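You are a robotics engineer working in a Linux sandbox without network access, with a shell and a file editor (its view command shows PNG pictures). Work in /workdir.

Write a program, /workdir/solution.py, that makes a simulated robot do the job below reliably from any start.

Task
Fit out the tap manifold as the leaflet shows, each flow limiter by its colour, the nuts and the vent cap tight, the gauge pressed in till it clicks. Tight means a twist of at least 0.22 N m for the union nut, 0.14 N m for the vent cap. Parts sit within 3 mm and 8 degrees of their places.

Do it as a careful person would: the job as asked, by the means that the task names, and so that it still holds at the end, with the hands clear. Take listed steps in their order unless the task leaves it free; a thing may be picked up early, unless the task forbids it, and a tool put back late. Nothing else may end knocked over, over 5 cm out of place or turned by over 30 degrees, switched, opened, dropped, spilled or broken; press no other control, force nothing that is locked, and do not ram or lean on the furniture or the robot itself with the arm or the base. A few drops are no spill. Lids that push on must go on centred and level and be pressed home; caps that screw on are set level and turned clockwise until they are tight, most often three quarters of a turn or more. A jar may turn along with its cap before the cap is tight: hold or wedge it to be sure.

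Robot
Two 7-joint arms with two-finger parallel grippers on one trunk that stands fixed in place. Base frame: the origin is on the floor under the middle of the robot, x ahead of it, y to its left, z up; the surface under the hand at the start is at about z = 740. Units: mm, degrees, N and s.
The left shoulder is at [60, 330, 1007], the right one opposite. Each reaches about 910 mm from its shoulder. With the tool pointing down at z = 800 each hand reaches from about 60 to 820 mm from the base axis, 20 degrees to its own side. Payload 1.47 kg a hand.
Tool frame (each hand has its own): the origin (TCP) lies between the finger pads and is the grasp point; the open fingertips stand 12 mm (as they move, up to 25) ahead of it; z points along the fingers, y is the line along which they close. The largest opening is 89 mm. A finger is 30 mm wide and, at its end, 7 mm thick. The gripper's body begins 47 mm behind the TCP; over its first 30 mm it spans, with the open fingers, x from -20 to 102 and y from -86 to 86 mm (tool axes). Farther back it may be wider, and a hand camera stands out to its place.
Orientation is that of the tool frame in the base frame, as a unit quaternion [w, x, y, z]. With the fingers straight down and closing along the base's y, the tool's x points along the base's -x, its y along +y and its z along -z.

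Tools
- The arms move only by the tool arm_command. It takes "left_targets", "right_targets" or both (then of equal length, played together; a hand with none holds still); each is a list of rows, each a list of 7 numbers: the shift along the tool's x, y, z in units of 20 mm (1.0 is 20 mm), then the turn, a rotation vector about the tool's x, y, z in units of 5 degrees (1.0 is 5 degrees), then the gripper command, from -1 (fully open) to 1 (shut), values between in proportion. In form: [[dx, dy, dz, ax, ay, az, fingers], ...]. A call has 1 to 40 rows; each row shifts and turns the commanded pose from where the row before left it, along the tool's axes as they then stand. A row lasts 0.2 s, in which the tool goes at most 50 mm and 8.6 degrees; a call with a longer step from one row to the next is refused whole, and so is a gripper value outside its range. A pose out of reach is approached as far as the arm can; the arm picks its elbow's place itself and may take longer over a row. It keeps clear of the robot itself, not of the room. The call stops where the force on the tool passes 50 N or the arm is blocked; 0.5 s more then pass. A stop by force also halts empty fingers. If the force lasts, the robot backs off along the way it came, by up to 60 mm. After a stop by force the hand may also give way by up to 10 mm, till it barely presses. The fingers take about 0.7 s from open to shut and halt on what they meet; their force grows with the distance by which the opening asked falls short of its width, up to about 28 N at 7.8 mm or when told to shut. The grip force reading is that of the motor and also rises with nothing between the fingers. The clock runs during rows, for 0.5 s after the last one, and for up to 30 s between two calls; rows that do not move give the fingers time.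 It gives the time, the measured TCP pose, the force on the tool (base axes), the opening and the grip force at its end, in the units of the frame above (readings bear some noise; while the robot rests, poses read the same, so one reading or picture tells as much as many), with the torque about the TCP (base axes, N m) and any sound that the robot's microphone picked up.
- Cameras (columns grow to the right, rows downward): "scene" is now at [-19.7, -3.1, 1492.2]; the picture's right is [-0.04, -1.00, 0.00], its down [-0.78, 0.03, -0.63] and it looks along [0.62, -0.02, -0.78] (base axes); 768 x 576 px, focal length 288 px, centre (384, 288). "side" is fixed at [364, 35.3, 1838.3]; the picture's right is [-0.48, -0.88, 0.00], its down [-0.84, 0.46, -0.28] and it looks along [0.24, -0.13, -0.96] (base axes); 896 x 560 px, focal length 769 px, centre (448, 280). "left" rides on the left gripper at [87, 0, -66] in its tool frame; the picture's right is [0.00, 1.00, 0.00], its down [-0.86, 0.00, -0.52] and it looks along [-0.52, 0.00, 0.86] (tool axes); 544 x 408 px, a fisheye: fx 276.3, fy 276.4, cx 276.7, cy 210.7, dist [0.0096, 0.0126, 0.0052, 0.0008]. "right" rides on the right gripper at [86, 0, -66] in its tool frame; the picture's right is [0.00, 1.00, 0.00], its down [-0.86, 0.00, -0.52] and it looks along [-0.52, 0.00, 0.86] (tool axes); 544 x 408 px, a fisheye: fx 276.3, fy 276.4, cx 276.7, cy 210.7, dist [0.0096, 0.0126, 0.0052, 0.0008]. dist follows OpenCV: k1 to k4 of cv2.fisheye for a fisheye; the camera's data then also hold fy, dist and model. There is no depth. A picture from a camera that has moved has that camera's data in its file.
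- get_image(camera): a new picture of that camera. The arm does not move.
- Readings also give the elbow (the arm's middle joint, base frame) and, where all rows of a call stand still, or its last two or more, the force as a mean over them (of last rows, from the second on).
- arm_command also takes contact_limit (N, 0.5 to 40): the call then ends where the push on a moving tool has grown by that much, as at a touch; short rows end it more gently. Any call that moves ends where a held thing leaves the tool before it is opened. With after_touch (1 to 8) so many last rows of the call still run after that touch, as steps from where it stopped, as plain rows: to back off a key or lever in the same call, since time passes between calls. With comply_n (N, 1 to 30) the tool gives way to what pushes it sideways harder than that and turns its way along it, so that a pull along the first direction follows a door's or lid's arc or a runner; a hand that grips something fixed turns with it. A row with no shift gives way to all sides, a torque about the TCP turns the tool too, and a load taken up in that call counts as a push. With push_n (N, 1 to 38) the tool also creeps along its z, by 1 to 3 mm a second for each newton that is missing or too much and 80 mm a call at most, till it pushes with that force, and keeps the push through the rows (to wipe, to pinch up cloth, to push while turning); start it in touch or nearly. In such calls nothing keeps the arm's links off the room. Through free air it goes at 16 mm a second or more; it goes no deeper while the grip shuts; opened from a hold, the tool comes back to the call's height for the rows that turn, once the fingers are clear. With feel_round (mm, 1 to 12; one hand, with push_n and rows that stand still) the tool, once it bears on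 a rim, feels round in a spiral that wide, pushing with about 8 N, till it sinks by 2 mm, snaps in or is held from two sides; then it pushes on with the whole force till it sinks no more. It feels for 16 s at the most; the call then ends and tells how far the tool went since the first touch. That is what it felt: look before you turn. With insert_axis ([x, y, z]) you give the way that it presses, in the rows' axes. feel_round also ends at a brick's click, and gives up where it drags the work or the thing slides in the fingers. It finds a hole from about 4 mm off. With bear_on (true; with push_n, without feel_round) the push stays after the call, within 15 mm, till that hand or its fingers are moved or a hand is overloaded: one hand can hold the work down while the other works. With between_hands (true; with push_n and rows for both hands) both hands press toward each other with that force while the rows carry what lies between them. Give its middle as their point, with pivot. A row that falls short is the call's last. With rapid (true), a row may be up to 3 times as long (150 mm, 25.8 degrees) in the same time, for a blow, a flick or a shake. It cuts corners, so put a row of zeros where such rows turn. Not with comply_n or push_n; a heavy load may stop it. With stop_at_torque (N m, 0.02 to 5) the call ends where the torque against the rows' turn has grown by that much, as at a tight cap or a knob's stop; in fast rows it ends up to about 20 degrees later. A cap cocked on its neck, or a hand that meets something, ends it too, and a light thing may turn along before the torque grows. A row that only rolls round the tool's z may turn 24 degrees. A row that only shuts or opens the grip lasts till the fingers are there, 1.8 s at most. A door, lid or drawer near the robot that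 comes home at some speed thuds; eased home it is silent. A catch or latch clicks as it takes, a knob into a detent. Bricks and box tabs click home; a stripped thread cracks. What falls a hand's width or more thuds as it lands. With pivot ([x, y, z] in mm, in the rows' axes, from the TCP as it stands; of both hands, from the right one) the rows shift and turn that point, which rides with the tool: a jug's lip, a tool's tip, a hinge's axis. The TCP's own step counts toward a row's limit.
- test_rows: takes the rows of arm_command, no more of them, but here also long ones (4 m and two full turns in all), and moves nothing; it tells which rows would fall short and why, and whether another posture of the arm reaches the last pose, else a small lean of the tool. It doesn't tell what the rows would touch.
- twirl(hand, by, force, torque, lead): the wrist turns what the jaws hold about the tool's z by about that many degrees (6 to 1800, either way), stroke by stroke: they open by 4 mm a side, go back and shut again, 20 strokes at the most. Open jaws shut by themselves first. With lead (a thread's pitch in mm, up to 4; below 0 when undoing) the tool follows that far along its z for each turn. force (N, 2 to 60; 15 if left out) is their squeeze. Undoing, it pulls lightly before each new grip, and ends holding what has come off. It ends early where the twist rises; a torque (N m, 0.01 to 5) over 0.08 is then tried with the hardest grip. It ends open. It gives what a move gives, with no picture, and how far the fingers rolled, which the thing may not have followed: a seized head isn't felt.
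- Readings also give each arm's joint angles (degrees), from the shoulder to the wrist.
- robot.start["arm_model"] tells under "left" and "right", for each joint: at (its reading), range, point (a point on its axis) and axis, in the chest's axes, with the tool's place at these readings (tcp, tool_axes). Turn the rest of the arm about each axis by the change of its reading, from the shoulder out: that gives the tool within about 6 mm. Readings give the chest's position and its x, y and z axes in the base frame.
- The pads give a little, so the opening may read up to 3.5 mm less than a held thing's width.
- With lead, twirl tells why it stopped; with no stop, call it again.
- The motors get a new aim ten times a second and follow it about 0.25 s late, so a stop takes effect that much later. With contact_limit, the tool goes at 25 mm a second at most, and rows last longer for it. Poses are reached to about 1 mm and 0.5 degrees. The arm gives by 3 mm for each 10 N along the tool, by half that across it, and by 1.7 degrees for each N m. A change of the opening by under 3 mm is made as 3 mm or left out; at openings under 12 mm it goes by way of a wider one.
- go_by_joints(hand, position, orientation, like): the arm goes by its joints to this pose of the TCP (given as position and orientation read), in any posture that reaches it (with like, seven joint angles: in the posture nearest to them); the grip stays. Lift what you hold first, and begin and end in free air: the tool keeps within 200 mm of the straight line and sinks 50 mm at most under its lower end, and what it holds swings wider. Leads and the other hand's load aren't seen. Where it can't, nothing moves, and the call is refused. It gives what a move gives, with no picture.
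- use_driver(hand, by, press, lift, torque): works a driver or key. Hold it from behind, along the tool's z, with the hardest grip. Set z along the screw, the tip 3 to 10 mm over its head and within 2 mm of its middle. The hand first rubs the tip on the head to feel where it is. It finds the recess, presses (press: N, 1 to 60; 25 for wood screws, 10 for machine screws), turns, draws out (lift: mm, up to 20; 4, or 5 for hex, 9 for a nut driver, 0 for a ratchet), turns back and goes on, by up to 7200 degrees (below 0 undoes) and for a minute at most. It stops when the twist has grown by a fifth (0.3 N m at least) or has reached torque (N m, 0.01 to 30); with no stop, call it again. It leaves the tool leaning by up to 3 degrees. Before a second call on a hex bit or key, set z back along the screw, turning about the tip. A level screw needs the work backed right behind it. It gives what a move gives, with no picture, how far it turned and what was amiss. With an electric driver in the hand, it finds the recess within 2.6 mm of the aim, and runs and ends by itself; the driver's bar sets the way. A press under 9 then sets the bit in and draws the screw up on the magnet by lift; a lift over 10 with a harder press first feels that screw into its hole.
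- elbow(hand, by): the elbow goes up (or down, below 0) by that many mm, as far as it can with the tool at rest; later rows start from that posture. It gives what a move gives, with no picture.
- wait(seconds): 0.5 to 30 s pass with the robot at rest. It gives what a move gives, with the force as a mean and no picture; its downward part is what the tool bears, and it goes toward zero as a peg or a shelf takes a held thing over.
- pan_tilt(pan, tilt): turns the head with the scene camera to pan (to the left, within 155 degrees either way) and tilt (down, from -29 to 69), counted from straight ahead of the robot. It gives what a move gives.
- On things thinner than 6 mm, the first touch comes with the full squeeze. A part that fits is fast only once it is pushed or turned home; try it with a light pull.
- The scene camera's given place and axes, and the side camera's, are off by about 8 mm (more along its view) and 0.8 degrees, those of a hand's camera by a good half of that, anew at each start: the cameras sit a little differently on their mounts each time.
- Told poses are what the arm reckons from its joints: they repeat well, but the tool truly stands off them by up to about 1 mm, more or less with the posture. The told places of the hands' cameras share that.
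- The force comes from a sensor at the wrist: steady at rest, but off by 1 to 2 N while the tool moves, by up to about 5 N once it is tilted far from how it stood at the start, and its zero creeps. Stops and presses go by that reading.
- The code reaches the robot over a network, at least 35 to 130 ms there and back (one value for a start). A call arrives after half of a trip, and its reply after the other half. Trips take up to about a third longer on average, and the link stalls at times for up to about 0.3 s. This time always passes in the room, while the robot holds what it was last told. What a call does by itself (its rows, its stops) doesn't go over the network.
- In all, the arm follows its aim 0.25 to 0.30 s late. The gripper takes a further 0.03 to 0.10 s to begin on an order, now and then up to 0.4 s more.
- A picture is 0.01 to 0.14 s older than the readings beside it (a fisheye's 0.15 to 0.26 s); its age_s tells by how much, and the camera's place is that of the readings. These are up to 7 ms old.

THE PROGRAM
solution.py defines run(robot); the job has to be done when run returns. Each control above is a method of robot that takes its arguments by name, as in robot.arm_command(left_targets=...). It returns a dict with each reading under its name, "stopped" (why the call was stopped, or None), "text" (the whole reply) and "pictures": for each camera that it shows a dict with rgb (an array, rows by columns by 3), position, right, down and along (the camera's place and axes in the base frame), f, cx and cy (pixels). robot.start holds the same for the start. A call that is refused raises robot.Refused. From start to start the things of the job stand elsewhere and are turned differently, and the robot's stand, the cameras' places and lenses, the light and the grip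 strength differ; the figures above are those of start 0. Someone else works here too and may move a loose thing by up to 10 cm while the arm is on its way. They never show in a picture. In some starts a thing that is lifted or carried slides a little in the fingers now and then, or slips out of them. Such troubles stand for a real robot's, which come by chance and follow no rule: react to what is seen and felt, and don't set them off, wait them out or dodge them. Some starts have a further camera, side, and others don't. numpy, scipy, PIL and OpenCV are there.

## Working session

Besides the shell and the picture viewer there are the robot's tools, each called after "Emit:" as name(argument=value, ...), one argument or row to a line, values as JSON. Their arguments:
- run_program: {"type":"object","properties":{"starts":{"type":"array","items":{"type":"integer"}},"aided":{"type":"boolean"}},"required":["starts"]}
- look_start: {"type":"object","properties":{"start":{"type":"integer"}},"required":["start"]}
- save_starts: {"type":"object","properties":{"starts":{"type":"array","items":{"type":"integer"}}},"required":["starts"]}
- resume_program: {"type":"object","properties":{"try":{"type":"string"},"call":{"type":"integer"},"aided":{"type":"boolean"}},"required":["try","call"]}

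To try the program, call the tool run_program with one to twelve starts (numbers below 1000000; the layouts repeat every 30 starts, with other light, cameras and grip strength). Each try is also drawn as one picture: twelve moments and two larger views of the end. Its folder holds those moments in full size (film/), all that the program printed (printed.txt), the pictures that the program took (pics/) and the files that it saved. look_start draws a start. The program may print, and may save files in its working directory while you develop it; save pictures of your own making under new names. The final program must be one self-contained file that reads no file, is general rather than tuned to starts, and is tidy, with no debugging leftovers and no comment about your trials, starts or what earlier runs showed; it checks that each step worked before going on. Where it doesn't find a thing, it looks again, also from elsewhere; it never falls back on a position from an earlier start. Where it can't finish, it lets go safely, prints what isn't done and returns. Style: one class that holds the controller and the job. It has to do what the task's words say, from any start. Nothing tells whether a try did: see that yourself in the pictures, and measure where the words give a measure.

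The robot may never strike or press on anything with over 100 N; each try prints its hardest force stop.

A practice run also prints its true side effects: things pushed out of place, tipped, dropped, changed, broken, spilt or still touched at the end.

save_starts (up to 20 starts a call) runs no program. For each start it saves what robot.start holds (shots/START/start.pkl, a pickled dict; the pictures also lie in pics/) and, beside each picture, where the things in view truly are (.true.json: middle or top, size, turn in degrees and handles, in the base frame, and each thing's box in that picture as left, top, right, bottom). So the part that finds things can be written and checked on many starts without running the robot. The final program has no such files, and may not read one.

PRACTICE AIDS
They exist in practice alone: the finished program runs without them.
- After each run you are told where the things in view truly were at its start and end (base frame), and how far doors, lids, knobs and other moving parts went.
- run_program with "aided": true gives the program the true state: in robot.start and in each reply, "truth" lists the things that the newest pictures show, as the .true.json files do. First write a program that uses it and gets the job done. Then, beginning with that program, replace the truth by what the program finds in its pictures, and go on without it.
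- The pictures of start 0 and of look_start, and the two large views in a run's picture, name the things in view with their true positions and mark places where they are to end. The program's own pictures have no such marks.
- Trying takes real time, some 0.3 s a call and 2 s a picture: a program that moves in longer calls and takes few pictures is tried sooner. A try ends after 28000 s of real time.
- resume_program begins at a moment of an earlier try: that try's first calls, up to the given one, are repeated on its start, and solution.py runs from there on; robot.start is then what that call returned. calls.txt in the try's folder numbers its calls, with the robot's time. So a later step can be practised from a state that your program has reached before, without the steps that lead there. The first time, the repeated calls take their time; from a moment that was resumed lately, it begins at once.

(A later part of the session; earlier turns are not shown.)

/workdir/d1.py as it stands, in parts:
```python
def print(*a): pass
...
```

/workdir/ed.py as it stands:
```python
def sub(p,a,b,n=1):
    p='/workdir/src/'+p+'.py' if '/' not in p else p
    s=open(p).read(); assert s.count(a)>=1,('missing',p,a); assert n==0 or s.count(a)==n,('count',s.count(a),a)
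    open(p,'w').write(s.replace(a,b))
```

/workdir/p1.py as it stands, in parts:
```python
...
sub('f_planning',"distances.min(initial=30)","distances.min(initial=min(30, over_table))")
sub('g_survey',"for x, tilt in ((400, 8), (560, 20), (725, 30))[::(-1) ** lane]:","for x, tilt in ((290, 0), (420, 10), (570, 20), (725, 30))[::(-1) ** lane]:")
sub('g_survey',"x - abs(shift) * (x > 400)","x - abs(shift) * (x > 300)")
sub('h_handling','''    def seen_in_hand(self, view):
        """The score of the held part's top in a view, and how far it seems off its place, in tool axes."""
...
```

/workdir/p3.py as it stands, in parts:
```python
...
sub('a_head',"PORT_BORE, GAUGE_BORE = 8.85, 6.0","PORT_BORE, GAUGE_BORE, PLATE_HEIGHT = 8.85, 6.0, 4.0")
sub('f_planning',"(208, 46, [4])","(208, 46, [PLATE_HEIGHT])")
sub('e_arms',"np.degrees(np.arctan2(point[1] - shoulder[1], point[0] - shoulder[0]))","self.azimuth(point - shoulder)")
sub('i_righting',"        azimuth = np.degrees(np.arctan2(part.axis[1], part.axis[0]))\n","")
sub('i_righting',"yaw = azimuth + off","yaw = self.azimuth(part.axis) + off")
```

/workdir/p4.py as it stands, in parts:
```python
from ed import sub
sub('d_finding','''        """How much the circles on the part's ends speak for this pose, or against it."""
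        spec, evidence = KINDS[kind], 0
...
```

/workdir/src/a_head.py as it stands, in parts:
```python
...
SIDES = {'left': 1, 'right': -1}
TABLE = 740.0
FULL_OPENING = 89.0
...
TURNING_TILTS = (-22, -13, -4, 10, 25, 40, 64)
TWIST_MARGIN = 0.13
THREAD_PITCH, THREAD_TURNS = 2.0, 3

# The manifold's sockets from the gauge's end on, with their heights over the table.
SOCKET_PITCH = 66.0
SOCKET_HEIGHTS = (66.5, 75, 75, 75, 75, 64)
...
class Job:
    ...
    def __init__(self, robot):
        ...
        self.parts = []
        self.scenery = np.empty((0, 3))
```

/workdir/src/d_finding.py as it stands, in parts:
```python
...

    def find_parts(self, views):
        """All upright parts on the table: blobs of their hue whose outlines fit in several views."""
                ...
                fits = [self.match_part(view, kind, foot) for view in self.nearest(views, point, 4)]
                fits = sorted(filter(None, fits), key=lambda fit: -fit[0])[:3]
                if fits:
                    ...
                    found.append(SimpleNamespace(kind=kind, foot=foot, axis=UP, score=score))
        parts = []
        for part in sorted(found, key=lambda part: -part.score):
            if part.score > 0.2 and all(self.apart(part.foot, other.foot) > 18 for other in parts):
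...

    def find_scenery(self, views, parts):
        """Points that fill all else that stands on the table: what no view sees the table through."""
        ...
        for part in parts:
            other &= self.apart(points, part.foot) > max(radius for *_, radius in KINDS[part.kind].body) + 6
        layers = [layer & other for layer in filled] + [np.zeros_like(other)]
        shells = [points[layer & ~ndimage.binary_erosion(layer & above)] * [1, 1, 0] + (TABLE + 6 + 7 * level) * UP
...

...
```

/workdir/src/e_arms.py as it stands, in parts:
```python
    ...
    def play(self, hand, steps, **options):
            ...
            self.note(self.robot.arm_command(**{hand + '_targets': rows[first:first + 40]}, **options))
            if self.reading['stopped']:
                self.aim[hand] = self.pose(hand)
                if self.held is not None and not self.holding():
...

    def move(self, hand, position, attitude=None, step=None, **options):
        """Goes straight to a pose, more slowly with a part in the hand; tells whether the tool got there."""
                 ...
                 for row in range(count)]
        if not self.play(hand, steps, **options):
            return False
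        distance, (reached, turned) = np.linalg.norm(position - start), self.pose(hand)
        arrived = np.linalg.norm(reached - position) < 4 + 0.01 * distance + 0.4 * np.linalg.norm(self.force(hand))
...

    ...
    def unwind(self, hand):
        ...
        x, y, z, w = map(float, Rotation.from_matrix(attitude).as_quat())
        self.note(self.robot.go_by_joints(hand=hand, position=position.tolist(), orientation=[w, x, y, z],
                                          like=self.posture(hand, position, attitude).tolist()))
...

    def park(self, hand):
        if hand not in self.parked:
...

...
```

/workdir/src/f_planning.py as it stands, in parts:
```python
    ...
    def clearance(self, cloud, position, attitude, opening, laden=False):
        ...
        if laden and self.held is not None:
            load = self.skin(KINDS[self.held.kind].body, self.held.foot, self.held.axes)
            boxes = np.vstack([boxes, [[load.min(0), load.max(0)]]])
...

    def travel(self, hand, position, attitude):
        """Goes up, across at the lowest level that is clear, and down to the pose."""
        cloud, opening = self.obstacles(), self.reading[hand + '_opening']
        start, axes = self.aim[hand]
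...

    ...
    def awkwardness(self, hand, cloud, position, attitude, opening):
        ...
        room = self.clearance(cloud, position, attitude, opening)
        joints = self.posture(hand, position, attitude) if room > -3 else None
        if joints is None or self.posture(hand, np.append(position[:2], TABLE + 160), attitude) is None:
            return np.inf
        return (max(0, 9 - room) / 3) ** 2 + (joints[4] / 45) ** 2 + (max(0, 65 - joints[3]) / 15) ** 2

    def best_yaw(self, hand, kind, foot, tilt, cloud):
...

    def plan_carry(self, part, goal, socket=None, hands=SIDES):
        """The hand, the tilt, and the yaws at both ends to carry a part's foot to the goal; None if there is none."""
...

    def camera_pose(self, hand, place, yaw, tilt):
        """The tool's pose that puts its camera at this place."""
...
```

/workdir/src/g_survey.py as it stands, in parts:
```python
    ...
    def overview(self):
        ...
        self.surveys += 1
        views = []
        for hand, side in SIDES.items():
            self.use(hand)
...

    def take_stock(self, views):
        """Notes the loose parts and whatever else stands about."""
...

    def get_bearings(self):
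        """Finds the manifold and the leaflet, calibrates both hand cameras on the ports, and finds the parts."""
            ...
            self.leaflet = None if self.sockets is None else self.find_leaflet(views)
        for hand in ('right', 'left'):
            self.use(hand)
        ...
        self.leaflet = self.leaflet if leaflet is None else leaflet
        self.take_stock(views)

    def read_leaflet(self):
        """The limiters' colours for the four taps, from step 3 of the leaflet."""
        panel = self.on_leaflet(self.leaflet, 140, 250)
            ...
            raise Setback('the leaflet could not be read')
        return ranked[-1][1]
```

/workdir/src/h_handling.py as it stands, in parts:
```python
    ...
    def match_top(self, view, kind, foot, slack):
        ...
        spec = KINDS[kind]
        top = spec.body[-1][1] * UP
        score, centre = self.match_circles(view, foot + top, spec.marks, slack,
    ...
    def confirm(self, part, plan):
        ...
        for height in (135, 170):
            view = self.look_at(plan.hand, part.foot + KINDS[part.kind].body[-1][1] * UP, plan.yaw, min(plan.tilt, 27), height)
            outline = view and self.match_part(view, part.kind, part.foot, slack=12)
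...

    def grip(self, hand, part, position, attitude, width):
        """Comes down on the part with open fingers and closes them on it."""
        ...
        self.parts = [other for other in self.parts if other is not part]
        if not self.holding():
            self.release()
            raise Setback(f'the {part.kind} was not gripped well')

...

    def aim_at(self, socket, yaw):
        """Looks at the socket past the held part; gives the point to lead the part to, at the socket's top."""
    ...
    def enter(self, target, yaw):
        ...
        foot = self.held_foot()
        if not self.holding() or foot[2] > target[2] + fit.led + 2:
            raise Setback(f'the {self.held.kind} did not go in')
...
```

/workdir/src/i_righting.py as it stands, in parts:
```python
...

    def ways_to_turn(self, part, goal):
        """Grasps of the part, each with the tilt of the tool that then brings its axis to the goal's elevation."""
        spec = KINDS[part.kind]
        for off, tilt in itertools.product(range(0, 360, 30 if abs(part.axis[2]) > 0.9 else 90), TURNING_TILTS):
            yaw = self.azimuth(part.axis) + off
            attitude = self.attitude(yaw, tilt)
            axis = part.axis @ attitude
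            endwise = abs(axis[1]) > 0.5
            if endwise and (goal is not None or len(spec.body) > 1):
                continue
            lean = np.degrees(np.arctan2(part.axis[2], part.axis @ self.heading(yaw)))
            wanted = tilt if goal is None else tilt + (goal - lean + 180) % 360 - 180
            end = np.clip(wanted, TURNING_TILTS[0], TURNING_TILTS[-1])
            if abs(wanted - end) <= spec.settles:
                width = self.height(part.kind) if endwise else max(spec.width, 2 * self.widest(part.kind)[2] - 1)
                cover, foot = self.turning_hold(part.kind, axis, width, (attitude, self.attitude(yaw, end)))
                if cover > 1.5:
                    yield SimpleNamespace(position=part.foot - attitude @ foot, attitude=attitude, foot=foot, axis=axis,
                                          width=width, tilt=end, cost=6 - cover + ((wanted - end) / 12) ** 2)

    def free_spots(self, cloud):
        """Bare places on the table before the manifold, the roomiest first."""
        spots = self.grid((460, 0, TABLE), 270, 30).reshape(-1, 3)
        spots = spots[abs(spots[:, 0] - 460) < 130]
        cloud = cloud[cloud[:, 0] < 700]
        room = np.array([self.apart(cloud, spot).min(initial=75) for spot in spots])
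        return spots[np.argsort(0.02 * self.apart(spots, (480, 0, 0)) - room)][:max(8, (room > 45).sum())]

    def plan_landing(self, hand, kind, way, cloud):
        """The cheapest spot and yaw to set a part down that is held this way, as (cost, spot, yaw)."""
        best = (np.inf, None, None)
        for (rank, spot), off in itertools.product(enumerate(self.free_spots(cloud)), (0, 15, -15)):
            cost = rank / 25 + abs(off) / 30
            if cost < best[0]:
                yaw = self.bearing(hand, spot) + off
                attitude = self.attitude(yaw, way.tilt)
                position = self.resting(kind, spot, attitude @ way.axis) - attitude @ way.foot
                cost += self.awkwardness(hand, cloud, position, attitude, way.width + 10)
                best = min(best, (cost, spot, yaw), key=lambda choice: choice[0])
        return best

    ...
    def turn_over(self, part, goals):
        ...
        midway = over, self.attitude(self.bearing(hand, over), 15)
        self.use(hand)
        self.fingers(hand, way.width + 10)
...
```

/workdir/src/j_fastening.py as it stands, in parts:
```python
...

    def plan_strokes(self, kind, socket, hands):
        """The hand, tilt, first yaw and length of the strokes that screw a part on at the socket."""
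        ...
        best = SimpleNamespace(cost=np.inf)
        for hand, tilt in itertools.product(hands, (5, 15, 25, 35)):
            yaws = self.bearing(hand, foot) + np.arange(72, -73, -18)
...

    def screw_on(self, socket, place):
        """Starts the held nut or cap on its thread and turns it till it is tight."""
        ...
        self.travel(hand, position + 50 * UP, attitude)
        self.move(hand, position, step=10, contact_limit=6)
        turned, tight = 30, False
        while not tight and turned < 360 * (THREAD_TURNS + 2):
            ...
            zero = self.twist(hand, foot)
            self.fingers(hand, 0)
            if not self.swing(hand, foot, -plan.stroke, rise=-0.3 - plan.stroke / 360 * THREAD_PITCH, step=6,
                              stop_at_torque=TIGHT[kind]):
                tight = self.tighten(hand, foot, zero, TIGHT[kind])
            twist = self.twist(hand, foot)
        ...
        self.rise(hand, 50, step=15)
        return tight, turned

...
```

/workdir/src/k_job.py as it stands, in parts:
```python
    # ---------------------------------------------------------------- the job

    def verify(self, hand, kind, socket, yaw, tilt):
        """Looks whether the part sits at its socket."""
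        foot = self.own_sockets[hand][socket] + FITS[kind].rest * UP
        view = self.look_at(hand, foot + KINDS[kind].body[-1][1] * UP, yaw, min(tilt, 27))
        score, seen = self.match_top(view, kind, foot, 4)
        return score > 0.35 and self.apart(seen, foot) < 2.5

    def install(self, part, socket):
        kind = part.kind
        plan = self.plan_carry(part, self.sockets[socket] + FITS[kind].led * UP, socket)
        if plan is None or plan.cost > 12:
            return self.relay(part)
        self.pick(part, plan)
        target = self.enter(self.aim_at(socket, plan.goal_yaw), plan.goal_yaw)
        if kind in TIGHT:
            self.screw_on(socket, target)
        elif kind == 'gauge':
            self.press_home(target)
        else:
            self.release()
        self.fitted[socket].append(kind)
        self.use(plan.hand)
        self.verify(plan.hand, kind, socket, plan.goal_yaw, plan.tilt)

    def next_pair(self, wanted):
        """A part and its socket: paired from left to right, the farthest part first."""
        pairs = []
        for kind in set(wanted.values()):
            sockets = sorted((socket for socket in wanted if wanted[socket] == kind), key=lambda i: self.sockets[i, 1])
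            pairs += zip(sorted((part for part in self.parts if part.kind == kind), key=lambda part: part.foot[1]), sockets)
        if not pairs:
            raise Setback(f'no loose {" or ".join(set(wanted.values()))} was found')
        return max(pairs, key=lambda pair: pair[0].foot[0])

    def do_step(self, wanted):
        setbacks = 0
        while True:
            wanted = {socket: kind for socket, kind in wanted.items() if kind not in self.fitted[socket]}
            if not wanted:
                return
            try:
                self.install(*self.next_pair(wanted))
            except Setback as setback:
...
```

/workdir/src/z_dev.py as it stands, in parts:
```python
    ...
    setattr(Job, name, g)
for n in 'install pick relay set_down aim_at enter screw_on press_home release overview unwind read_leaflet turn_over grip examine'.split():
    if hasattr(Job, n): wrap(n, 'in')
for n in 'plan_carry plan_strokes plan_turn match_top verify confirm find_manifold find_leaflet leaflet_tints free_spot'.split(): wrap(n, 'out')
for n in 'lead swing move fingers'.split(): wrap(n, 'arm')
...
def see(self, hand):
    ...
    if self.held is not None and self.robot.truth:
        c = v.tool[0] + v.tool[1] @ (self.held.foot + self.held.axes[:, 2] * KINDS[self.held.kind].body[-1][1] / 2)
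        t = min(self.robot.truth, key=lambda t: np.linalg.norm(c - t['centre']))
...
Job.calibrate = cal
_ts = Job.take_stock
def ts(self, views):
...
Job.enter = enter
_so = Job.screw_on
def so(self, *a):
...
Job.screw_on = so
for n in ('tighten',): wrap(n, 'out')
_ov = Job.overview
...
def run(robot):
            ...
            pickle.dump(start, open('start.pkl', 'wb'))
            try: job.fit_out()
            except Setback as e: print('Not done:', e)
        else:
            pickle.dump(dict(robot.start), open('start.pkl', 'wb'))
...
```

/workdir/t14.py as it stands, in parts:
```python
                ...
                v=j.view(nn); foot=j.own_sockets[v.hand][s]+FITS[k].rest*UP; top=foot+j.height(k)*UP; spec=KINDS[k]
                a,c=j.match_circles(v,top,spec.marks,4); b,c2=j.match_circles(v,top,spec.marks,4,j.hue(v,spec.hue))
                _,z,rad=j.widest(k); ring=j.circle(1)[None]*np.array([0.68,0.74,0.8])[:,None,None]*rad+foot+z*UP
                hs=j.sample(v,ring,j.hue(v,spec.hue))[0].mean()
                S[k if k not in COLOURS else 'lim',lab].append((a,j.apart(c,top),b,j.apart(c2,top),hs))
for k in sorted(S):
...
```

```bash
cd /workdir; sed -i 's/spec.marks,4)/spec.marks,2.25)/; s/spec.marks,4,/spec.marks,2.25,/; s/j.apart(c2,top),hs))/j.apart(c2,top),hs)); (lab=="after" and ((k=="strainer" and (a<0.55 or j.apart(c,top)>1.5)) or (k=="nut" and j.apart(c2,top)>1.5))) and print(r,k,s,nn,a,b,j.apart(c,top),j.apart(c2,top))/' t14.py; python t14.py
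```

```text
020_start3 strainer 1 40 0.4367780089378357 0.4039278030395508 0.6654533842798971 0.571292843097439
020_start4 nut 2 84 0.29691606760025024 0.607638418674469 0.8757840895707001 1.6054347960749713
020_start5 strainer 1 32 0.5138359069824219 0.30685344338417053 0.646114825722071 0.6462782807157195
020_start7 nut 2 108 0.3191385269165039 0.5562005043029785 0.45418846854250056 2.2850371557104165
020_start7 nut 1 112 0.30919116735458374 0.47334200143814087 0.6698424700582015 2.7575737120688233
020_start9 strainer 4 82 0.18755118548870087 0.1689988374710083 2.92588725240226 2.3127127895753814
('cap', 'after') 8 min [0.12 2.05 0.76 0.07 1.  ] med [0.19 2.27 0.78 0.43 1.  ] max [0.27 2.45 0.81 0.95 1.  ]
('cap', 'before') 8 min [0.09 2.02 0.01 1.6  0.  ] med [0.13 2.28 0.02 2.57 0.  ] max [0.21 2.58 0.02 3.13 0.  ]
('gauge', 'after') 8 min [0.96 0.34 0.89 0.29 1.  ] med [0.97 0.65 0.92 0.57 1.  ] max [0.97 0.96 0.94 0.84 1.  ]
('gauge', 'before') 8 min [-0.11  2.15 -0.02  0.75  0.  ] med [-0.08  2.57  0.    2.73  0.  ] max [0.12 3.1  0.07 3.18 0.03]
('lim', 'after') 33 min [ 0.46  0.21 -0.    0.13  0.96] med [0.5  0.75 0.   1.03 1.  ] max [0.53 1.67 0.15 3.18 1.  ]
('lim', 'before') 33 min [0.15 2.09 0.   0.   0.  ] med [0.22 2.94 0.   0.   0.  ] max [0.32 3.18 0.2  2.25 0.07]
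('nut', 'after') 29 min [0.07 0.18 0.43 0.13 1.  ] med [0.21 1.48 0.61 0.69 1.  ] max [0.43 2.66 0.63 2.76 1.  ]
('nut', 'before') 29 min [0.08 0.13 0.07 1.09 0.47] med [0.12 2.22 0.08 1.77 0.54] max [0.17 3.18 0.09 3.18 0.6 ]
('strainer', 'after') 35 min [0.19 0.12 0.17 0.24 0.78] med [0.68 0.53 0.45 0.57 0.98] max [0.86 2.93 0.51 2.31 1.  ]
('strainer', 'before') 35 min [-0.01  1.05 -0.01  0.    0.  ] med [0.08 3.18 0.08 1.94 0.61] max [0.26 3.18 0.26 3.01 0.91]
('tail', 'after') 31 min [ 0.54  0.12 -0.    0.07  0.97] med [0.83 0.94 0.   0.62 1.  ] max [0.87 1.83 0.1  2.38 1.  ]
('tail', 'before') 31 min [0.61 0.17 0.   0.   0.  ] med [0.67 1.36 0.   0.   0.  ] max [0.74 2.44 0.22 3.18 0.13]
```

```bash
cd /workdir; grep -A22 "press_home" runs/020_start2/log.txt | cut -c1-170 | head -30; cat > p5.py <<'E'
from ed import sub
def cut(p,a,b,new):
    p='src/'+p+'.py'; s=open(p).read(); i=s.index(a); k=s.index(b,i) if b else len(s); open(p,'w').write(s[:i]+new+s[k:])
sub('a_head','''        self.scenery = np.empty((0, 3))
''','''        self.scenery = self.fixtures = np.empty((0, 3))
        self.unrest, self.random = 0, np.random.default_rng(0)
''')
# finding
sub('d_finding','''    def find_scenery(self, views, parts):''','''    def find_strays(self, views, kind):
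        """Where a missing part may have come to rest, in any way up; the likeliest first."""
        step, radius, found = 2.0, self.widest(kind)[2], []
        hue = TOPPLED_HUES.get(kind, KINDS[kind].hue)
        points, plane = self.mosaic(views, TABLE + radius + 4, step, lambda view: self.hue(view, hue))
        blobs = self.blob_filter(plane, radius / step)
        peaks = (blobs > 0.15) & (blobs == ndimage.maximum_filter(blobs, 9))
        for point in points[peaks & ~self.on_manifold(points, 20) & ~self.under_leaflet(points)]:
            near, guesses = self.nearest(views, point, 3), []
            for axis in self.resting_axes(kind, 30) if near else ():
                score, foot = self.agree([self.match_resting(view, kind, point, axis, 9) for view in near])
                guesses.append(SimpleNamespace(kind=kind, foot=foot, axis=axis, score=score))
            found += sorted(guesses, key=lambda part: -part.score)[:1]
        for part in found:
            part.score -= 0.35 * (self.apart(self.fixtures, self.middle(part)) < 6).any()
        return sorted((part for part in found if part.score > 0.3), key=lambda part: -part.score)

    def find_scenery(self, views, parts):''')
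cut('d_finding','''                fits = sorted(filter(None, fits)''','''        parts = []
''','''                if any(fits):
                    score, foot = self.agree(list(filter(None, fits)))
                    found.append(SimpleNamespace(kind=kind, foot=foot, axis=UP, score=score))
''')
sub('d_finding','''    def find_parts(self''','''    def agree(self, fits):
        """The joint score and place of the best three fits of one part in different views."""
        scores, feet = map(np.array, zip(*sorted(fits, key=lambda fit: -fit[0])[:3]))
        foot = np.average(feet, 0, np.maximum(scores, 0.01))
        return scores.mean() - 0.02 * self.apart(feet, foot).mean() - 0.05 * (3 - len(scores)), foot

    def find_parts(self''')
sub('d_finding','''            other &= self.apart(points, part.foot) > max(radius for *_, radius in KINDS[part.kind].body) + 6
''','''            reach = np.hypot(self.widest(part.kind)[2], self.height(part.kind) / 2 * np.hypot(*part.axis[:2]))
            other &= self.apart(points, self.middle(part)) > reach + 6
''')
# arms
cut('e_arms',"            if self.reading['stopped']:\n","    def move(",'''            lost = self.held is not None and not self.holding()
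            if lost or self.reading['stopped']:
                self.aim[hand] = self.pose(hand)
                if lost:
                    raise Setback(f'the {self.held.kind} slipped in the fingers')
                return False
        return True

''')
sub('e_arms','''        if not self.play(hand, steps, **options):
            return False
        distance''','''        if not self.play(hand, steps, **options):
            return 'left the tool' in self.reading['stopped'] and self.move(hand, position, attitude, step, **options)
        distance''')
cut('e_arms',"        self.note(self.robot.go_by_joints","    def park(",'''        for _ in range(3):
            try:
                self.note(self.robot.go_by_joints(hand=hand, position=position.tolist(), orientation=[w, x, y, z],
                                                  like=self.posture(hand, position, attitude).tolist()))
                break
            except self.robot.Refused:
                self.rise(hand, 70)
        self.aim[hand] = self.pose(hand)

''')
# planning
sub('f_planning',"self.held.foot, self.held.axes)","self.held.foot, self.frame(self.held.axis))")
sub('f_planning','''    def travel(self, hand, position, attitude):
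        """Goes up, across at the lowest level that is clear, and down to the pose."""
''','''    def stopover(self, hand, *poses):
        """A pose between two that lets the wrist roll the right way round, with the fingers down; None if not needed."""
        bearings = np.array([self.bearing(hand, position) for position, _ in poses])
        rolls = ([self.azimuth(attitude[:, 1]) for _, attitude in poses] - bearings + 270) % 360 - 180
        tilts = np.degrees(np.arcsin([attitude[2, 0] for _, attitude in poses]))
        if np.ptp(rolls) > 60 and np.ptp(tilts) > 30 and tilts.max() > 35:
            roll = rolls[tilts.argmax()]
        elif np.ptp(bearings + rolls) > 140:
            roll = rolls.mean()
        else:
            return None
        position = np.clip(np.mean([position for position, _ in poses], 0), (400, -500, TABLE + 130), (600, 500, np.inf))
        return position, self.attitude(self.bearing(hand, position) + roll, 5)

    def travel(self, hand, position, attitude):
        """Goes up, across at the lowest level that is clear, and down to the pose."""
        while stopover := self.stopover(hand, self.aim[hand], (position, attitude)):
            self.travel(hand, *stopover)
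''')
sub('f_planning','''        joints = self.posture(hand, position, attitude) if room > -3 else None
''','''        wrist = position - 250 * attitude[:, 2]
        joints = self.posture(hand, position, attitude) if room > -3 and wrist[0] > TRUNK else None
''')
sub('f_planning','''        return (max(0, 9 - room) / 3) ** 2 + (joints[4] / 45) ** 2 + (max(0, 65 - joints[3]) / 15) ** 2
''','''        return ((max(0, 9 - room) / 3) ** 2 + (np.hypot(joints[2], joints[4]) / 45) ** 2
                + (max(0, 65 - joints[3]) / 15) ** 2 + self.unrest * self.random.random())
''')
sub('a_head',"TABLE = 740.0","TABLE, TRUNK = 740.0, 200.0")
cut('f_planning',"    def plan_carry(","    def camera_pose",'''    def plan_carry(self, part, socket=None):
        """The hand, the tilt and the yaws to take an upright part, and to bring it to the socket if one is given."""
        source, target = self.obstacles(but=part), self.obstacles(but=socket)
        best = SimpleNamespace(cost=np.inf)
        for hand, tilt in itertools.product(SIDES, (15, 5, 25, 32, 39, 46)):
            cost, goal_yaw = ((tilt - 15) / 15) ** 2, None
            if cost < best.cost and socket is not None:
                goal = self.sockets[socket] + FITS[part.kind].led * UP
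                there, goal_yaw = self.best_yaw(hand, part.kind, goal, tilt, target)
                cost += there
            if cost < best.cost:
                here, yaw = self.best_yaw(hand, part.kind, part.foot, tilt, source)
                if cost + here < best.cost:
                    best = SimpleNamespace(cost=cost + here, hand=hand, tilt=tilt, yaw=yaw, goal_yaw=goal_yaw)
        return best

    def free_spots(self, cloud):
        """Bare places on the table before the manifold, the roomiest first."""
        spots = self.grid((470, 0, TABLE), 270, 30).reshape(-1, 3)
        spots = spots[abs(spots[:, 0] - 470) < 100]
        cloud = cloud[cloud[:, 0] < 700]
        room = np.array([self.apart(cloud, spot).min(initial=75) for spot in spots])
        return spots[np.argsort(0.02 * self.apart(spots, (490, 0, 0)) - room)][:max(8, (room > 40).sum())]

    def plan_landing(self, hand, hold, cloud):
        """The cheapest spot and yaw to set down a part that is held so, as (cost, spot, yaw)."""
        best = (np.inf, None, None)
        for (rank, spot), off in itertools.product(enumerate(self.free_spots(cloud)), (0, 15, -15)):
            cost = rank / 25 + abs(off) / 30
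            if cost < best[0]:
                yaw = self.bearing(hand, spot) + off
                attitude = self.attitude(yaw, hold.tilt)
                position = self.resting(hold.kind, spot, attitude @ hold.axis) - attitude @ hold.foot
                cost += self.awkwardness(hand, cloud, position, attitude, hold.width + 10)
                best = min(best, (cost, spot, yaw), key=lambda choice: choice[0])
        return best

''')
# survey
cut('g_survey',"    def take_stock(","    def get_bearings",'''    def missing(self):
        """The kinds of which a part is neither fitted nor known on the table."""
        known = [part.kind for part in self.parts] + sum(self.fitted, [])
        return [kind for kind, spec in KINDS.items() if known.count(kind) < spec.count]

    def wanted(self, part):
        """Whether this can be a missing part: no known one is in its place."""
        return part.kind in self.missing() and all(
            self.apart(self.middle(part), self.middle(other)) > self.widest(other.kind)[2] + 4 for other in self.parts)

    def forget(self, part):
        self.parts = [other for other in self.parts if other is not part]

    def search(self):
        """Looks over the table for the parts that are missing, and closely at whatever may be one."""
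        views = self.overview()
        self.scenery = self.find_scenery(views, self.parts)
        for kind in self.missing():
            for part in itertools.islice(filter(self.wanted, self.find_strays(views, kind)), 5):
                self.examine(part)
        self.scenery = self.find_scenery(views, self.parts)

''')
sub('g_survey','''        self.take_stock(views)
''','''        for part in self.find_parts(views):
            if part.score > 0.4 and self.wanted(part):
                self.parts.append(part)
        self.scenery = self.fixtures = self.find_scenery(views, self.parts)
''')
# handling
cut('h_handling',"    def grip(","    def aim_at",'''    def grip(self, hand, part, position, attitude, width, tilt):
        """Comes down on the part with open fingers and closes them on it; tilt is the one to set it down with."""
        corner = position[2] + self.fingertip(width) * attitude[2, 2] - 15 * abs(attitude[2, 0])
        depth = self.skin(KINDS[part.kind].body, part.foot, self.frame(part.axis))[:, 2].max() - corner
        self.travel(hand, position + (depth + 12) * UP, attitude)
        self.forget(part)
        if not self.move(hand, position, step=8, contact_limit=5) and self.pose(hand)[0][2] > position[2] + 4:
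            raise Setback(f'the fingers met something at the {part.kind}')
        self.fingers(hand, 0)
        if abs(self.reading[hand + '_opening'] - width) > 2.5:
            raise Setback(f'the {part.kind} was not gripped well')
        position, attitude = self.see(hand).tool
        foot, axis = (part.foot - position) @ attitude, part.axis @ attitude
        foot[1] = -axis[1] * self.height(part.kind) / 2
        self.held = SimpleNamespace(hand=hand, kind=part.kind, foot=foot, axis=axis, width=width, tilt=tilt)

    def pick(self, part, plan):
        hand, width = plan.hand, KINDS[part.kind].width
        self.use(hand)
        self.fingers(hand, width + 12)
        if not self.confirm(part, plan):
            self.examine(part)
            raise Setback(f'the {part.kind} is not as it was')
        self.grip(hand, part, *self.grasp_pose(part.kind, part.foot, plan.yaw, plan.tilt), width, plan.tilt)

    def release(self):
        """Opens the fingers and lifts them clear of the part."""
        held, self.held = self.held, None
        self.fingers(held.hand, held.width + 10)
        self.rise(held.hand, self.height(held.kind) + 5, step=15)

    def carry_pose(self, foot, yaw):
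        attitude = self.attitude(yaw, self.held.tilt)
        return foot - attitude @ self.held.foot, attitude

    def lead(self, foot, step=1.2, limit=3.0):
        """Leads the held part's foot gently to a place; tells whether it got there without bearing on anything."""
        hand = self.held.hand
        before = self.force(hand)
        arrived = self.move(hand, foot - self.aim[hand][1] @ self.held.foot, step=step, contact_limit=limit)
        return arrived and (self.force(hand) - before)[2] < 2

    def set_down(self):
        """Puts the held part on a free spot of the table, and looks how it has come to rest."""
        held = self.held
        _, spot, yaw = self.plan_landing(held.hand, held, self.obstacles())
        if spot is None:
            held.tilt = min(held.tilt, 45) - 10
            raise Setback(f'there is no room to set the {held.kind} down')
        axis = self.attitude(yaw, held.tilt) @ held.axis
        foot = self.resting(held.kind, spot, axis)
        self.travel(held.hand, *self.carry_pose(foot + 15 * UP, yaw))
        self.lead(foot - 2 * UP, step=1.5)
        self.release()
        self.examine(SimpleNamespace(kind=held.kind, foot=foot, axis=axis))

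    def relay(self, part):
        """Moves an upright part to where there is room and both hands reach it."""
        plan = self.plan_carry(part)
        if plan.cost == np.inf:
            raise Setback(f'no hand gets at the {part.kind}')
        self.pick(part, plan)
        self.set_down()

    def get_clear(self):
        """Lifts the hands straight out of the work, after opening the fingers unless they still carry a part."""
        if self.held is not None:
            self.held.width = self.reading[self.held.hand + '_opening']
            if self.held.width < 4:
                self.held = None
        for hand in set(SIDES) - self.parked:
            if self.held is None:
                self.fingers(hand, min(self.reading[hand + '_opening'] + 14, FULL_OPENING))
            if not self.rise(hand, 60, step=10, contact_limit=8) and self.held is not None and self.reading['stopped']:
                self.release()

''')
sub('h_handling','''        if not self.holding():
            raise Setback(f'the {self.held.kind} has slid in the fingers')
''','')
sub('h_handling',"if not self.holding() or foot[2]","if foot[2]")
sub('h_handling',"top = spec.body[-1][1] * UP","top = self.height(kind) * UP")
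sub('h_handling',"part.foot + KINDS[part.kind].body[-1][1] * UP","part.foot + self.height(part.kind) * UP")
# righting
cut('i_righting',"    def ways_to_turn",None,'''    def ways_to_turn(self, part, goal):
        """Grasps of the part, each with the tilt of the tool that then brings its axis to the goal's elevation.

        With no goal the part is only carried, and may be held by its ends."""
        spec = KINDS[part.kind]
        for off, tilt in itertools.product(range(0, 360, 30 if abs(part.axis[2]) > 0.9 else 90), TURNING_TILTS):
            yaw = self.azimuth(part.axis) + off
            lean = np.degrees(np.arctan2(part.axis[2], part.axis @ self.heading(yaw)))
            wanted = tilt if goal is None else tilt + (goal - lean + 180) % 360 - 180
            end = np.clip(wanted, TURNING_TILTS[0], TURNING_TILTS[-1])
            attitude = self.attitude(yaw, tilt)
            axis = part.axis @ attitude
            endwise = goal is None and abs(axis[1]) > 0.9
            if (endwise or abs(axis[1]) < 0.1) and abs(wanted - end) <= (spec.settles if goal == 90 else 15):
                width = self.height(part.kind) if endwise else max(spec.width, 2 * self.widest(part.kind)[2] - 1)
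                cover, foot = self.turning_hold(part.kind, axis, width, (attitude, self.attitude(yaw, end)))
                if cover > 1.5:
                    yield SimpleNamespace(kind=part.kind, foot=foot, axis=axis, width=width, tilt=end, attitude=attitude,
                                          position=part.foot - attitude @ foot, cost=6 - cover + ((wanted - end) / 12) ** 2)

    def plan_turn(self, part):
        """The hand and the grasp that bring a toppled part upright, or else nearer to that, or else to more room."""
        elevation = np.degrees(np.arcsin(part.axis[2]))
        goals = {90: 0, **{goal: 5 for goal in KINDS[part.kind].lies if goal > elevation + 10}, None: 20}
        cloud, options = self.obstacles(but=part), []
        for goal, cost in goals.items():
            for way, hand in itertools.product(self.ways_to_turn(part, goal), SIDES):
                here = self.awkwardness(hand, cloud, way.position, way.attitude, way.width + 10)
                options.append((cost + way.cost + here, hand, way))
        best = (np.inf, None, None)
        for cost, hand, way in sorted(options, key=lambda option: option[0]):
            if cost < best[0]:
                best = min(best, (cost + self.plan_landing(hand, way, cloud)[0], hand, way), key=lambda option: option[0])
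        return best[1:]

    def turn_over(self, part):
        """Takes a toppled part, tilts the hand and sets the part down; first moves a neighbour that is in the way."""
        hand, way = self.plan_turn(part)
        if way is None:
            neighbours = [other for other in self.parts if other is not part and other.axis[2] > 0.9
                          and self.apart(other.foot, self.middle(part)) < 70]
            if not neighbours:
                raise Setback(f'no hand gets at the toppled {part.kind}')
            return self.relay(min(neighbours, key=lambda other: self.apart(other.foot, self.middle(part))))
        self.use(hand)
        self.fingers(hand, way.width + 10)
        self.grip(hand, part, way.position, way.attitude, way.width, way.tilt)
        self.set_down()

    def look_from(self, point, azimuth, elevations):
        """A view of the point from that side, at the first elevation that a hand gets to; None if there is none."""
        cloud = self.obstacles()
        for elevation in elevations:
            direction, options = self.direction(azimuth, elevation), []
            for hand, (off, tilt) in itertools.product(SIDES, LOOKING_ATTITUDES):
                yaw = self.bearing(hand, point) + off
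                back, aside, _ = np.degrees(np.arcsin(direction @ self.attitude(yaw, tilt)))
                if not (-5 < back < 50 and abs(aside) < (33 if back < 30 else 11)):
                    continue
                for distance in range(140, 241, 20):
                    position, attitude = self.camera_pose(hand, point + distance * direction, yaw, tilt)
                    if position[2] > TABLE + 55 and self.clearance(cloud, position, attitude, FULL_OPENING) > 12:
                        cost = (self.awkwardness(hand, cloud, position, attitude, FULL_OPENING) + distance / 30
                                + 2 * (hand in self.parked) + abs(off) / 120 + np.hypot(back - 25, aside) / 20)
                        options.append((cost, hand, position, attitude))
                        break
            cost, hand, *pose = min(options, key=lambda option: option[0], default=(np.inf, None))
            if cost < np.inf:
                self.use(hand)
                self.fingers(hand, FULL_OPENING)
                self.travel(hand, *pose)
                return self.see(hand)
        return None

    def examine(self, part):
        """Looks at a part from above and from three sides, and notes how it rests; forgets it if it is not there."""
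        kind, place = part.kind, self.middle(part)
        self.forget(part)
        above = self.look_from(place, 180, (89, 78, 66))
        fits = [(*self.match_resting(above, kind, place, axis, 15), axis) for axis in self.resting_axes(kind, 10) if above]
        score, part.foot, part.axis = max(fits, key=lambda fit: fit[0], default=(0, part.foot, part.axis))
        if score < 0.45 or not self.wanted(part):
            return
        views = [self.look_from(self.middle(part), self.azimuth(part.axis) + off, (45, 56)) for off in (0, 90, 180)]
        views = list(filter(None, views))

        def merit(fit):
            score, foot, axis = fit
            middle = foot + axis * self.height(kind) / 2
            outlines = sum(self.match_resting(view, kind, middle, axis, 3)[0] for view in views)
            return score + outlines / 6 + 0.7 * self.match_ends([above, *views], kind, foot, axis)

        _, part.foot, part.axis = max((fit for fit in fits if fit[0] > score - 0.25), key=merit)
        self.parts.append(part)

''')
sub('a_head',"TWIST_MARGIN = 0.13","""LOOKING_ATTITUDES = [*itertools.product(range(-160, 161, 20), (0, 15)), *itertools.product((-20, 0, 20), (30, 45, 60))]
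TWIST_MARGIN = 0.13""")
# fastening
sub('j_fastening','''    def plan_strokes(self, kind, socket, hands):''','''    def plan_strokes(self, kind, socket):''')
sub('j_fastening',"itertools.product(hands, (5, 15, 25, 35))","itertools.product(SIDES, (5, 15, 25, 35))")
cut('j_fastening',"    def screw_on(","        self.use(hand)",'''    def start_thread(self, place):
        """Sets the held nut or cap on its thread, gives it a first turn and lets go."""
        foot = place + (FITS[self.held.kind].rest + THREAD_TURNS * THREAD_PITCH) * UP
        if self.held_foot()[2] > foot[2] + 3:
            self.lead(foot + 3 * UP, limit=4)
        self.lead(foot - 1.0 * UP, limit=6)
        self.swing(self.held.hand, foot, -30, rise=-0.3)
        self.release()

    def screw_tight(self, kind, socket):
        """Turns the nut or cap down its thread, stroke by stroke, till it is tight."""
        plan = self.plan_strokes(kind, socket)
        hand, opening = plan.hand, KINDS[kind].width + 10
        foot = self.own_sockets[hand][socket] + (FITS[kind].rest + THREAD_TURNS * THREAD_PITCH) * UP
''')
sub('j_fastening','''        self.move(hand, position, step=10, contact_limit=6)
''','''        if not self.move(hand, position, step=10, contact_limit=6) and self.pose(hand)[0][2] > position[2] + 4:
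            raise Setback(f'the fingers met something at the {kind}')
''')
sub('j_fastening','''            self.fingers(hand, 0)
''','''            self.fingers(hand, 0)
            if abs(self.reading[hand + '_opening'] - KINDS[kind].width) > 3:
                raise Setback(f'the {kind} is not on its thread')
''')
cut('j_fastening',"        return tight, turned",None,'''        if not tight or turned < 360 * (THREAD_TURNS - 1):
            raise Setback(f'the {kind} did not run down its thread and get tight')

    def press_home(self, place):
        """Presses the held gauge straight down till it clicks; if no click is heard, tries it with a light pull."""
        hand = self.held.hand
        before, self.sounds = self.force(hand), ''
        while 'snap' not in self.sounds and 'click' not in self.sounds:
            push = self.force(hand) - before
            if push[2] > 36 or self.held_foot()[2] < place[2] + FITS['gauge'].rest - 10:
                self.rise(hand, 0.3 * push[2], step=3)
                if self.rise(hand, 8, step=1, contact_limit=4):
                    raise Setback('the gauge did not click')
                break
            self.move(hand, self.aim[hand][0] + 0.12 * push * [1, 1, 0] - 1.5 * UP)
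        self.release()

''')
open('src/k_job.py','w').write('''    # ---------------------------------------------------------------- the job

    def sits(self, kind, socket, plan):
        """Looks, if need be twice, whether a part of this kind sits at the socket."""
        spec, (_, shoulder, radius) = KINDS[kind], self.widest(kind)
        foot = self.own_sockets[plan.hand][socket] + FITS[kind].rest * UP
        top = foot + self.height(kind) * UP
        self.use(plan.hand)
        for yaw, height in ((plan.goal_yaw, 135), (self.bearing(plan.hand, foot), 160)):
            if view := self.look_at(plan.hand, top, yaw, min(plan.tilt, 27), height):
                hue = self.hue(view, spec.hue)
                score, _ = self.match_circles(view, top, spec.marks, 2.25, hue if kind in TIGHT else None)
                tint, = self.sample(view, [foot + shoulder * UP + self.circle(0.74 * radius)], hue)
                if score > 0.33 and tint.mean() > (0 if kind == 'strainer' else 0.7):
                    return True
        return False

    def put_in(self, socket, plan):
        """Brings the held part to its socket and lets go of it there."""
        kind = self.held.kind
        try:
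            place = self.enter(self.aim_at(socket, plan.goal_yaw), plan.goal_yaw)
            if kind in TIGHT:
                self.start_thread(place)
            elif kind == 'gauge':
                self.press_home(place)
            else:
                self.release()
        except Setback:
            if self.holding() or kind == 'gauge' or self.apart(self.held_foot(), self.sockets[socket]) > 15:
                raise
            self.get_clear()
            if self.held is not None or not self.sits(kind, socket, plan):
                raise

    def install(self, part, socket):
        kind, plan = part.kind, self.plan_carry(part, socket)
        if plan.cost > 12 + 2 * self.unrest and not (plan.cost < np.inf and self.roomy(part)):
            return self.relay(part)
        self.pick(part, plan)
        self.put_in(socket, plan)
        if kind in TIGHT:
            self.screw_tight(kind, socket)
        if not self.sits(kind, socket, plan):
            raise Setback(f'the {kind} does not sit at its place')
        self.fitted[socket].append(kind)
        self.unrest = 0

    def roomy(self, part):
        """Whether the part stands about as well as a relay would put it."""
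        return self.apart(self.free_spots(self.obstacles(but=part))[:30], part.foot).min() < 25

    def next_pair(self, wanted):
        """A part and its socket: paired from left to right, toppled parts first, then the farthest."""
        pairs = []
        for kind in sorted(set(wanted.values())):
            sockets = sorted((socket for socket in wanted if wanted[socket] == kind), key=lambda i: self.sockets[i, 1])
            pairs += zip(sorted((part for part in self.parts if part.kind == kind), key=lambda part: part.foot[1]), sockets)
        return max(pairs, key=lambda pair: (pair[0].axis[2] < 0.9, pair[0].foot[0]), default=(None, None))

    def do_step(self, wanted):
        """Fits the wanted kind at each of these sockets; after a setback it finds and rights what went astray."""
        searches = 0
        for _ in range(len(wanted) + SPARE_MOVES):
            wanted = {socket: kind for socket, kind in wanted.items() if kind not in self.fitted[socket]}
            if not wanted:
                return
            part, socket = self.next_pair(wanted)
            searches = searches if self.missing() else 0
            try:
                if self.held is not None:
                    self.set_down()
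                elif self.missing() and searches < (1 if part else 4):
                    searches += 1
                    self.search()
                elif part is None:
                    raise LookupError
                elif part.axis[2] < 0.9:
                    self.turn_over(part)
                else:
                    self.install(part, socket)
            except Setback as setback:
                print('Setback:', setback)
                self.unrest = min(self.unrest + 1, 4)
                self.get_clear()

    def steps(self):
        """The leaflet's steps, each as the kind that it puts at each socket."""
        taps = range(1, 5)
        return [dict.fromkeys(taps, 'strainer'), dict(zip(taps, self.colours or ['limiter'] * 4)),
                dict.fromkeys(taps, 'tail'), dict.fromkeys(taps, 'nut'), {0: 'gauge'}, {5: 'cap'}]

    def undone(self, step):
        return {socket: kind for socket, kind in step.items() if kind not in self.fitted[socket]}

    def fit_out(self):
        for step in self.steps():
            self.do_step(step)
            if self.undone(step):
                return

    def attempt(self, action, *arguments):
        """Tries an action up to three times; tells whether it worked."""
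        for _ in range(3):
            try:
                action(*arguments)
                return True
            except Setback as setback:
                print('Setback:', setback)
                self.get_clear()
        return False

    def finish(self):
        """Puts down what is still held, takes the hands clear, and tells what is not done."""
        self.attempt(lambda: self.held is None or self.set_down())
        for hand in SIDES:
            self.attempt(self.park, hand)
        undone = [f'{kind} at {SOCKET_NAMES[socket]}' for step in self.steps() for socket, kind in self.undone(step).items()]
        print('Not done: ' + ', '.join(undone) if undone else 'The manifold is fitted out.')

    def run(self):
        for hand in SIDES:
            self.unwind(hand)
        self.parked = set(SIDES)
        if self.attempt(self.get_bearings) and self.attempt(self.read_leaflet):
            self.fit_out()
        self.finish()


def run(robot):
    Job(robot).run()
''')
sub('k_job','''            wanted = {socket: kind for socket, kind in wanted.items() if kind not in self.fitted[socket]}
            if not wanted:
                return
            part, socket = self.next_pair(wanted)
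''','''            if not self.undone(step):
                return
            part, socket = self.next_pair(self.undone(step))
''')
sub('k_job',"def do_step(self, wanted):","def do_step(self, step):")
sub('k_job',"range(len(wanted) + SPARE_MOVES)","range(len(step) + SPARE_MOVES)")
sub('k_job',"                    raise LookupError\n","                    return\n")
sub('a_head',"SOCKET_PITCH = 66.0","SOCKET_NAMES = ('the gauge port', 'tap 1', 'tap 2', 'tap 3', 'tap 4', 'the vent')\nSOCKET_PITCH = 66.0")
sub('a_head',"TWIST_MARGIN = 0.13","TWIST_MARGIN = 0.13\nSPARE_MOVES = 30")
sub('g_survey','''        return ranked[-1][1]''','''        self.colours = ranked[-1][1]''')
sub('g_survey','''"""The limiters' colours for the four taps, from step 3 of the leaflet."""''','''"""Notes the limiters' colours for the four taps, from step 3 of the leaflet."""''')
cut('g_survey',"        views = []\n        while self.leaflet","        for hand in ('right'",'''        views = self.overview()
        self.sockets = self.find_manifold(views)
        self.leaflet = None if self.sockets is None else self.find_leaflet(views)
        if self.leaflet is None:
            raise Setback('the manifold and its leaflet were not found')
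''')
# dev
sub('z_dev',"enter screw_on press_home","enter screw_tight start_thread search get_clear press_home")
sub('z_dev',"match_top verify confirm find_manifold find_leaflet leaflet_tints free_spot","match_top sits confirm find_manifold find_leaflet leaflet_tints find_strays")
sub('z_dev',"self.held.axes[:, 2]","self.held.axis")
cut('z_dev',"_ts = Job","_inst =",'''def dump(self): pickle.dump({k: v for k, v in vars(self).items() if k not in ('robot', 'reading')}, open('state%04d.pkl' % Count.calls, 'wb'))
def stock(self): log('stock', len(self.scenery), 'missing', self.missing(), ' '.join('%s%s%.2f' % (p.kind[:3], p.foot[:2].round(1), getattr(p, 'score', 1)) for p in self.parts))
_gb = Job.get_bearings
def gb(self): _gb(self); stock(self); dump(self)
Job.get_bearings = gb
_se = Job.search
def se(self): dump(self); _se(self); stock(self)
Job.search = se
_to = Job.turn_over
def to(self, part): dump(self); _to(self, part)
Job.turn_over = to
_ex = Job.examine
def ex(self, part):
    n = Count.pics; _ex(self, part); mid = self.middle(part)
    T = [t for t in self.robot.truth or [] if self.apart(t['centre'], mid) < 12]
    log('EXAMINED', part.kind, 'v%d-%d' % (n, Count.pics - 1), any(p is part for p in self.parts), mid, 'az %d el %d' % (self.azimuth(part.axis), np.degrees(np.arcsin(part.axis[2]))), *[(t['name'][:6], (mid - t['centre']), 'tilt', t['tilt']) for t in T])
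Job.examine = ex
''')
cut('z_dev',"_so = Job","for n in ('tighten'",'''_tw = Job.tighten
''')
sub('z_dev','''            try: job.fit_out()
            except Setback as e: print('Not done:', e)
''','''            job.fit_out(); job.finish()
''')
E
python p5.py && ./mk.sh
```

```text
#917   press_home [685.7 175.4 806.5]
#920     move left [684.2 176.4 851.8] -> True [684.5 176.1 852.9] e[ 0.3 -0.3  1.1] F[1.6, -1.2, 1.9] T[0.02, 0.07, -0.02] op44.9 
#921     move left [684.3 176.4 850.3] -> True [684.4 175.8 850. ] e[ 0.1 -0.6 -0.3] F[2.2, -2.0, 0.3] T[0.0, 0.07, -0.02] op44.9 
#928     move left [684.8 176.2 839.8] -> True [684.8 175.6 842.5] e[-0.  -0.6  2.7] F[0.0, -0.3, 2.9] T[0.05, 0.11, -0.02] op44.9 
#929     move left [684.8 176.3 838.3] -> True [684.8 175.6 842.4] e[ 0.  -0.7  4. ] F[0.0, -0.1, 5.1] T[0.05, 0.16, -0.01] op44.9 
#930     move left [684.7 176.3 836.9] -> True [684.8 175.6 842.4] e[ 0.1 -0.7  5.5] F[-0.5, -0.9, 6.4] T[0.07, 0.22, -0.01] op44.9 
#931     move left [684.6 176.3 835.4] -> True [684.8 175.6 842.3] e[ 0.2 -0.7  6.8] F[-2.0, -0.6, 9.1] T[0.08, 0.26, 0.0] op44.9 
#932     move left [684.3 176.3 834. ] -> True [684.8 175.6 842.3] e[ 0.5 -0.7  8.2] F[-3.1, -0.1, 10.7] T[0.07, 0.27, -0.01] op44.9 
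#933     move left [683.9 176.4 832.6] -> False [684.7 175.6 842.3] e[0. 0. 0.] F[-2.3, -0.2, 12.7] T[0.1, 0.29, 0.0] op44.9 
#934     move left [684.4 175.7 840.8] -> True [684.7 175.6 842.3] e[ 0.3 -0.1  1.5] F[-3.1, 0.1, 14.0] T[0.09, 0.27, -0.01] op44.9 
#935     move left [683.9 175.8 839.3] -> True [684.7 175.6 842.2] e[ 0.8 -0.2  2.9] F[-4.6, 0.8, 16.7] T[0.07, 0.33, -0.01] op44.9 
#936     move left [683.3 176.  837.8] -> True [684.6 175.6 842.2] e[ 1.3 -0.4  4.3] F[-3.1, 0.6, 17.5] T[0.08, 0.26, -0.01] op44.9 
#937     move left [682.9 176.1 836.4] -> True [684.6 175.6 842.1] e[ 1.7 -0.5  5.6] F[-3.9, 0.8, 18.9] T[0.1, 0.26, -0.01] op44.9 
#938     move left [682.4 176.3 835. ] -> True [684.5 175.7 841.1] e[ 2.1 -0.6  6.1] F[-1.3, -0.5, 18.0] T[0.07, 0.28, -0.01] op44.9 ['heard: snap']
#938     release
#944   match_top v134 gauge [686.9 175.6 792. ] 4 -> (0.97 [685.9 175.6 792. ])
#944   verify left gauge 0 -13.86 15 -> True
#944 install {kind=cap foot=[ 721.6 -241.8  740. ] score=0.78} 5
#944   plan_carry {kind=cap foot=[ 721.6 -241.8  740. ] score=0.78} [ 687.2 -155.   808. ] 5 -> {cost=0.00 hand=right tilt=15 yaw=7.60 goal_yaw=15.60}
#944   pick {kind=cap foot=[ 721.6 -241.8  740. ] score=0.78} {cost=0.00 hand=right tilt=15 yaw=7.60 goal_yaw=15.60}
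#951     match_top v135 cap [ 721.7 -242.3  740. ] 3 -> (0.48 [ 721.5 -242.8  740. ])
#951     confirm {kind=cap foot=[ 721.5 -242.8  740. ] score=0.78} {cost=0.00 hand=right tilt=15 yaw=7.60 goal_yaw=15.60} -> True
#955     fingers right 0 -> None [ 720.3 -243.4  773.2] e[ 0.  -0.4  0.3] F[0.4, -0.3, -1.1] T[0.06, 0.02, 0.02] op26.7 
1543 solution.py
```

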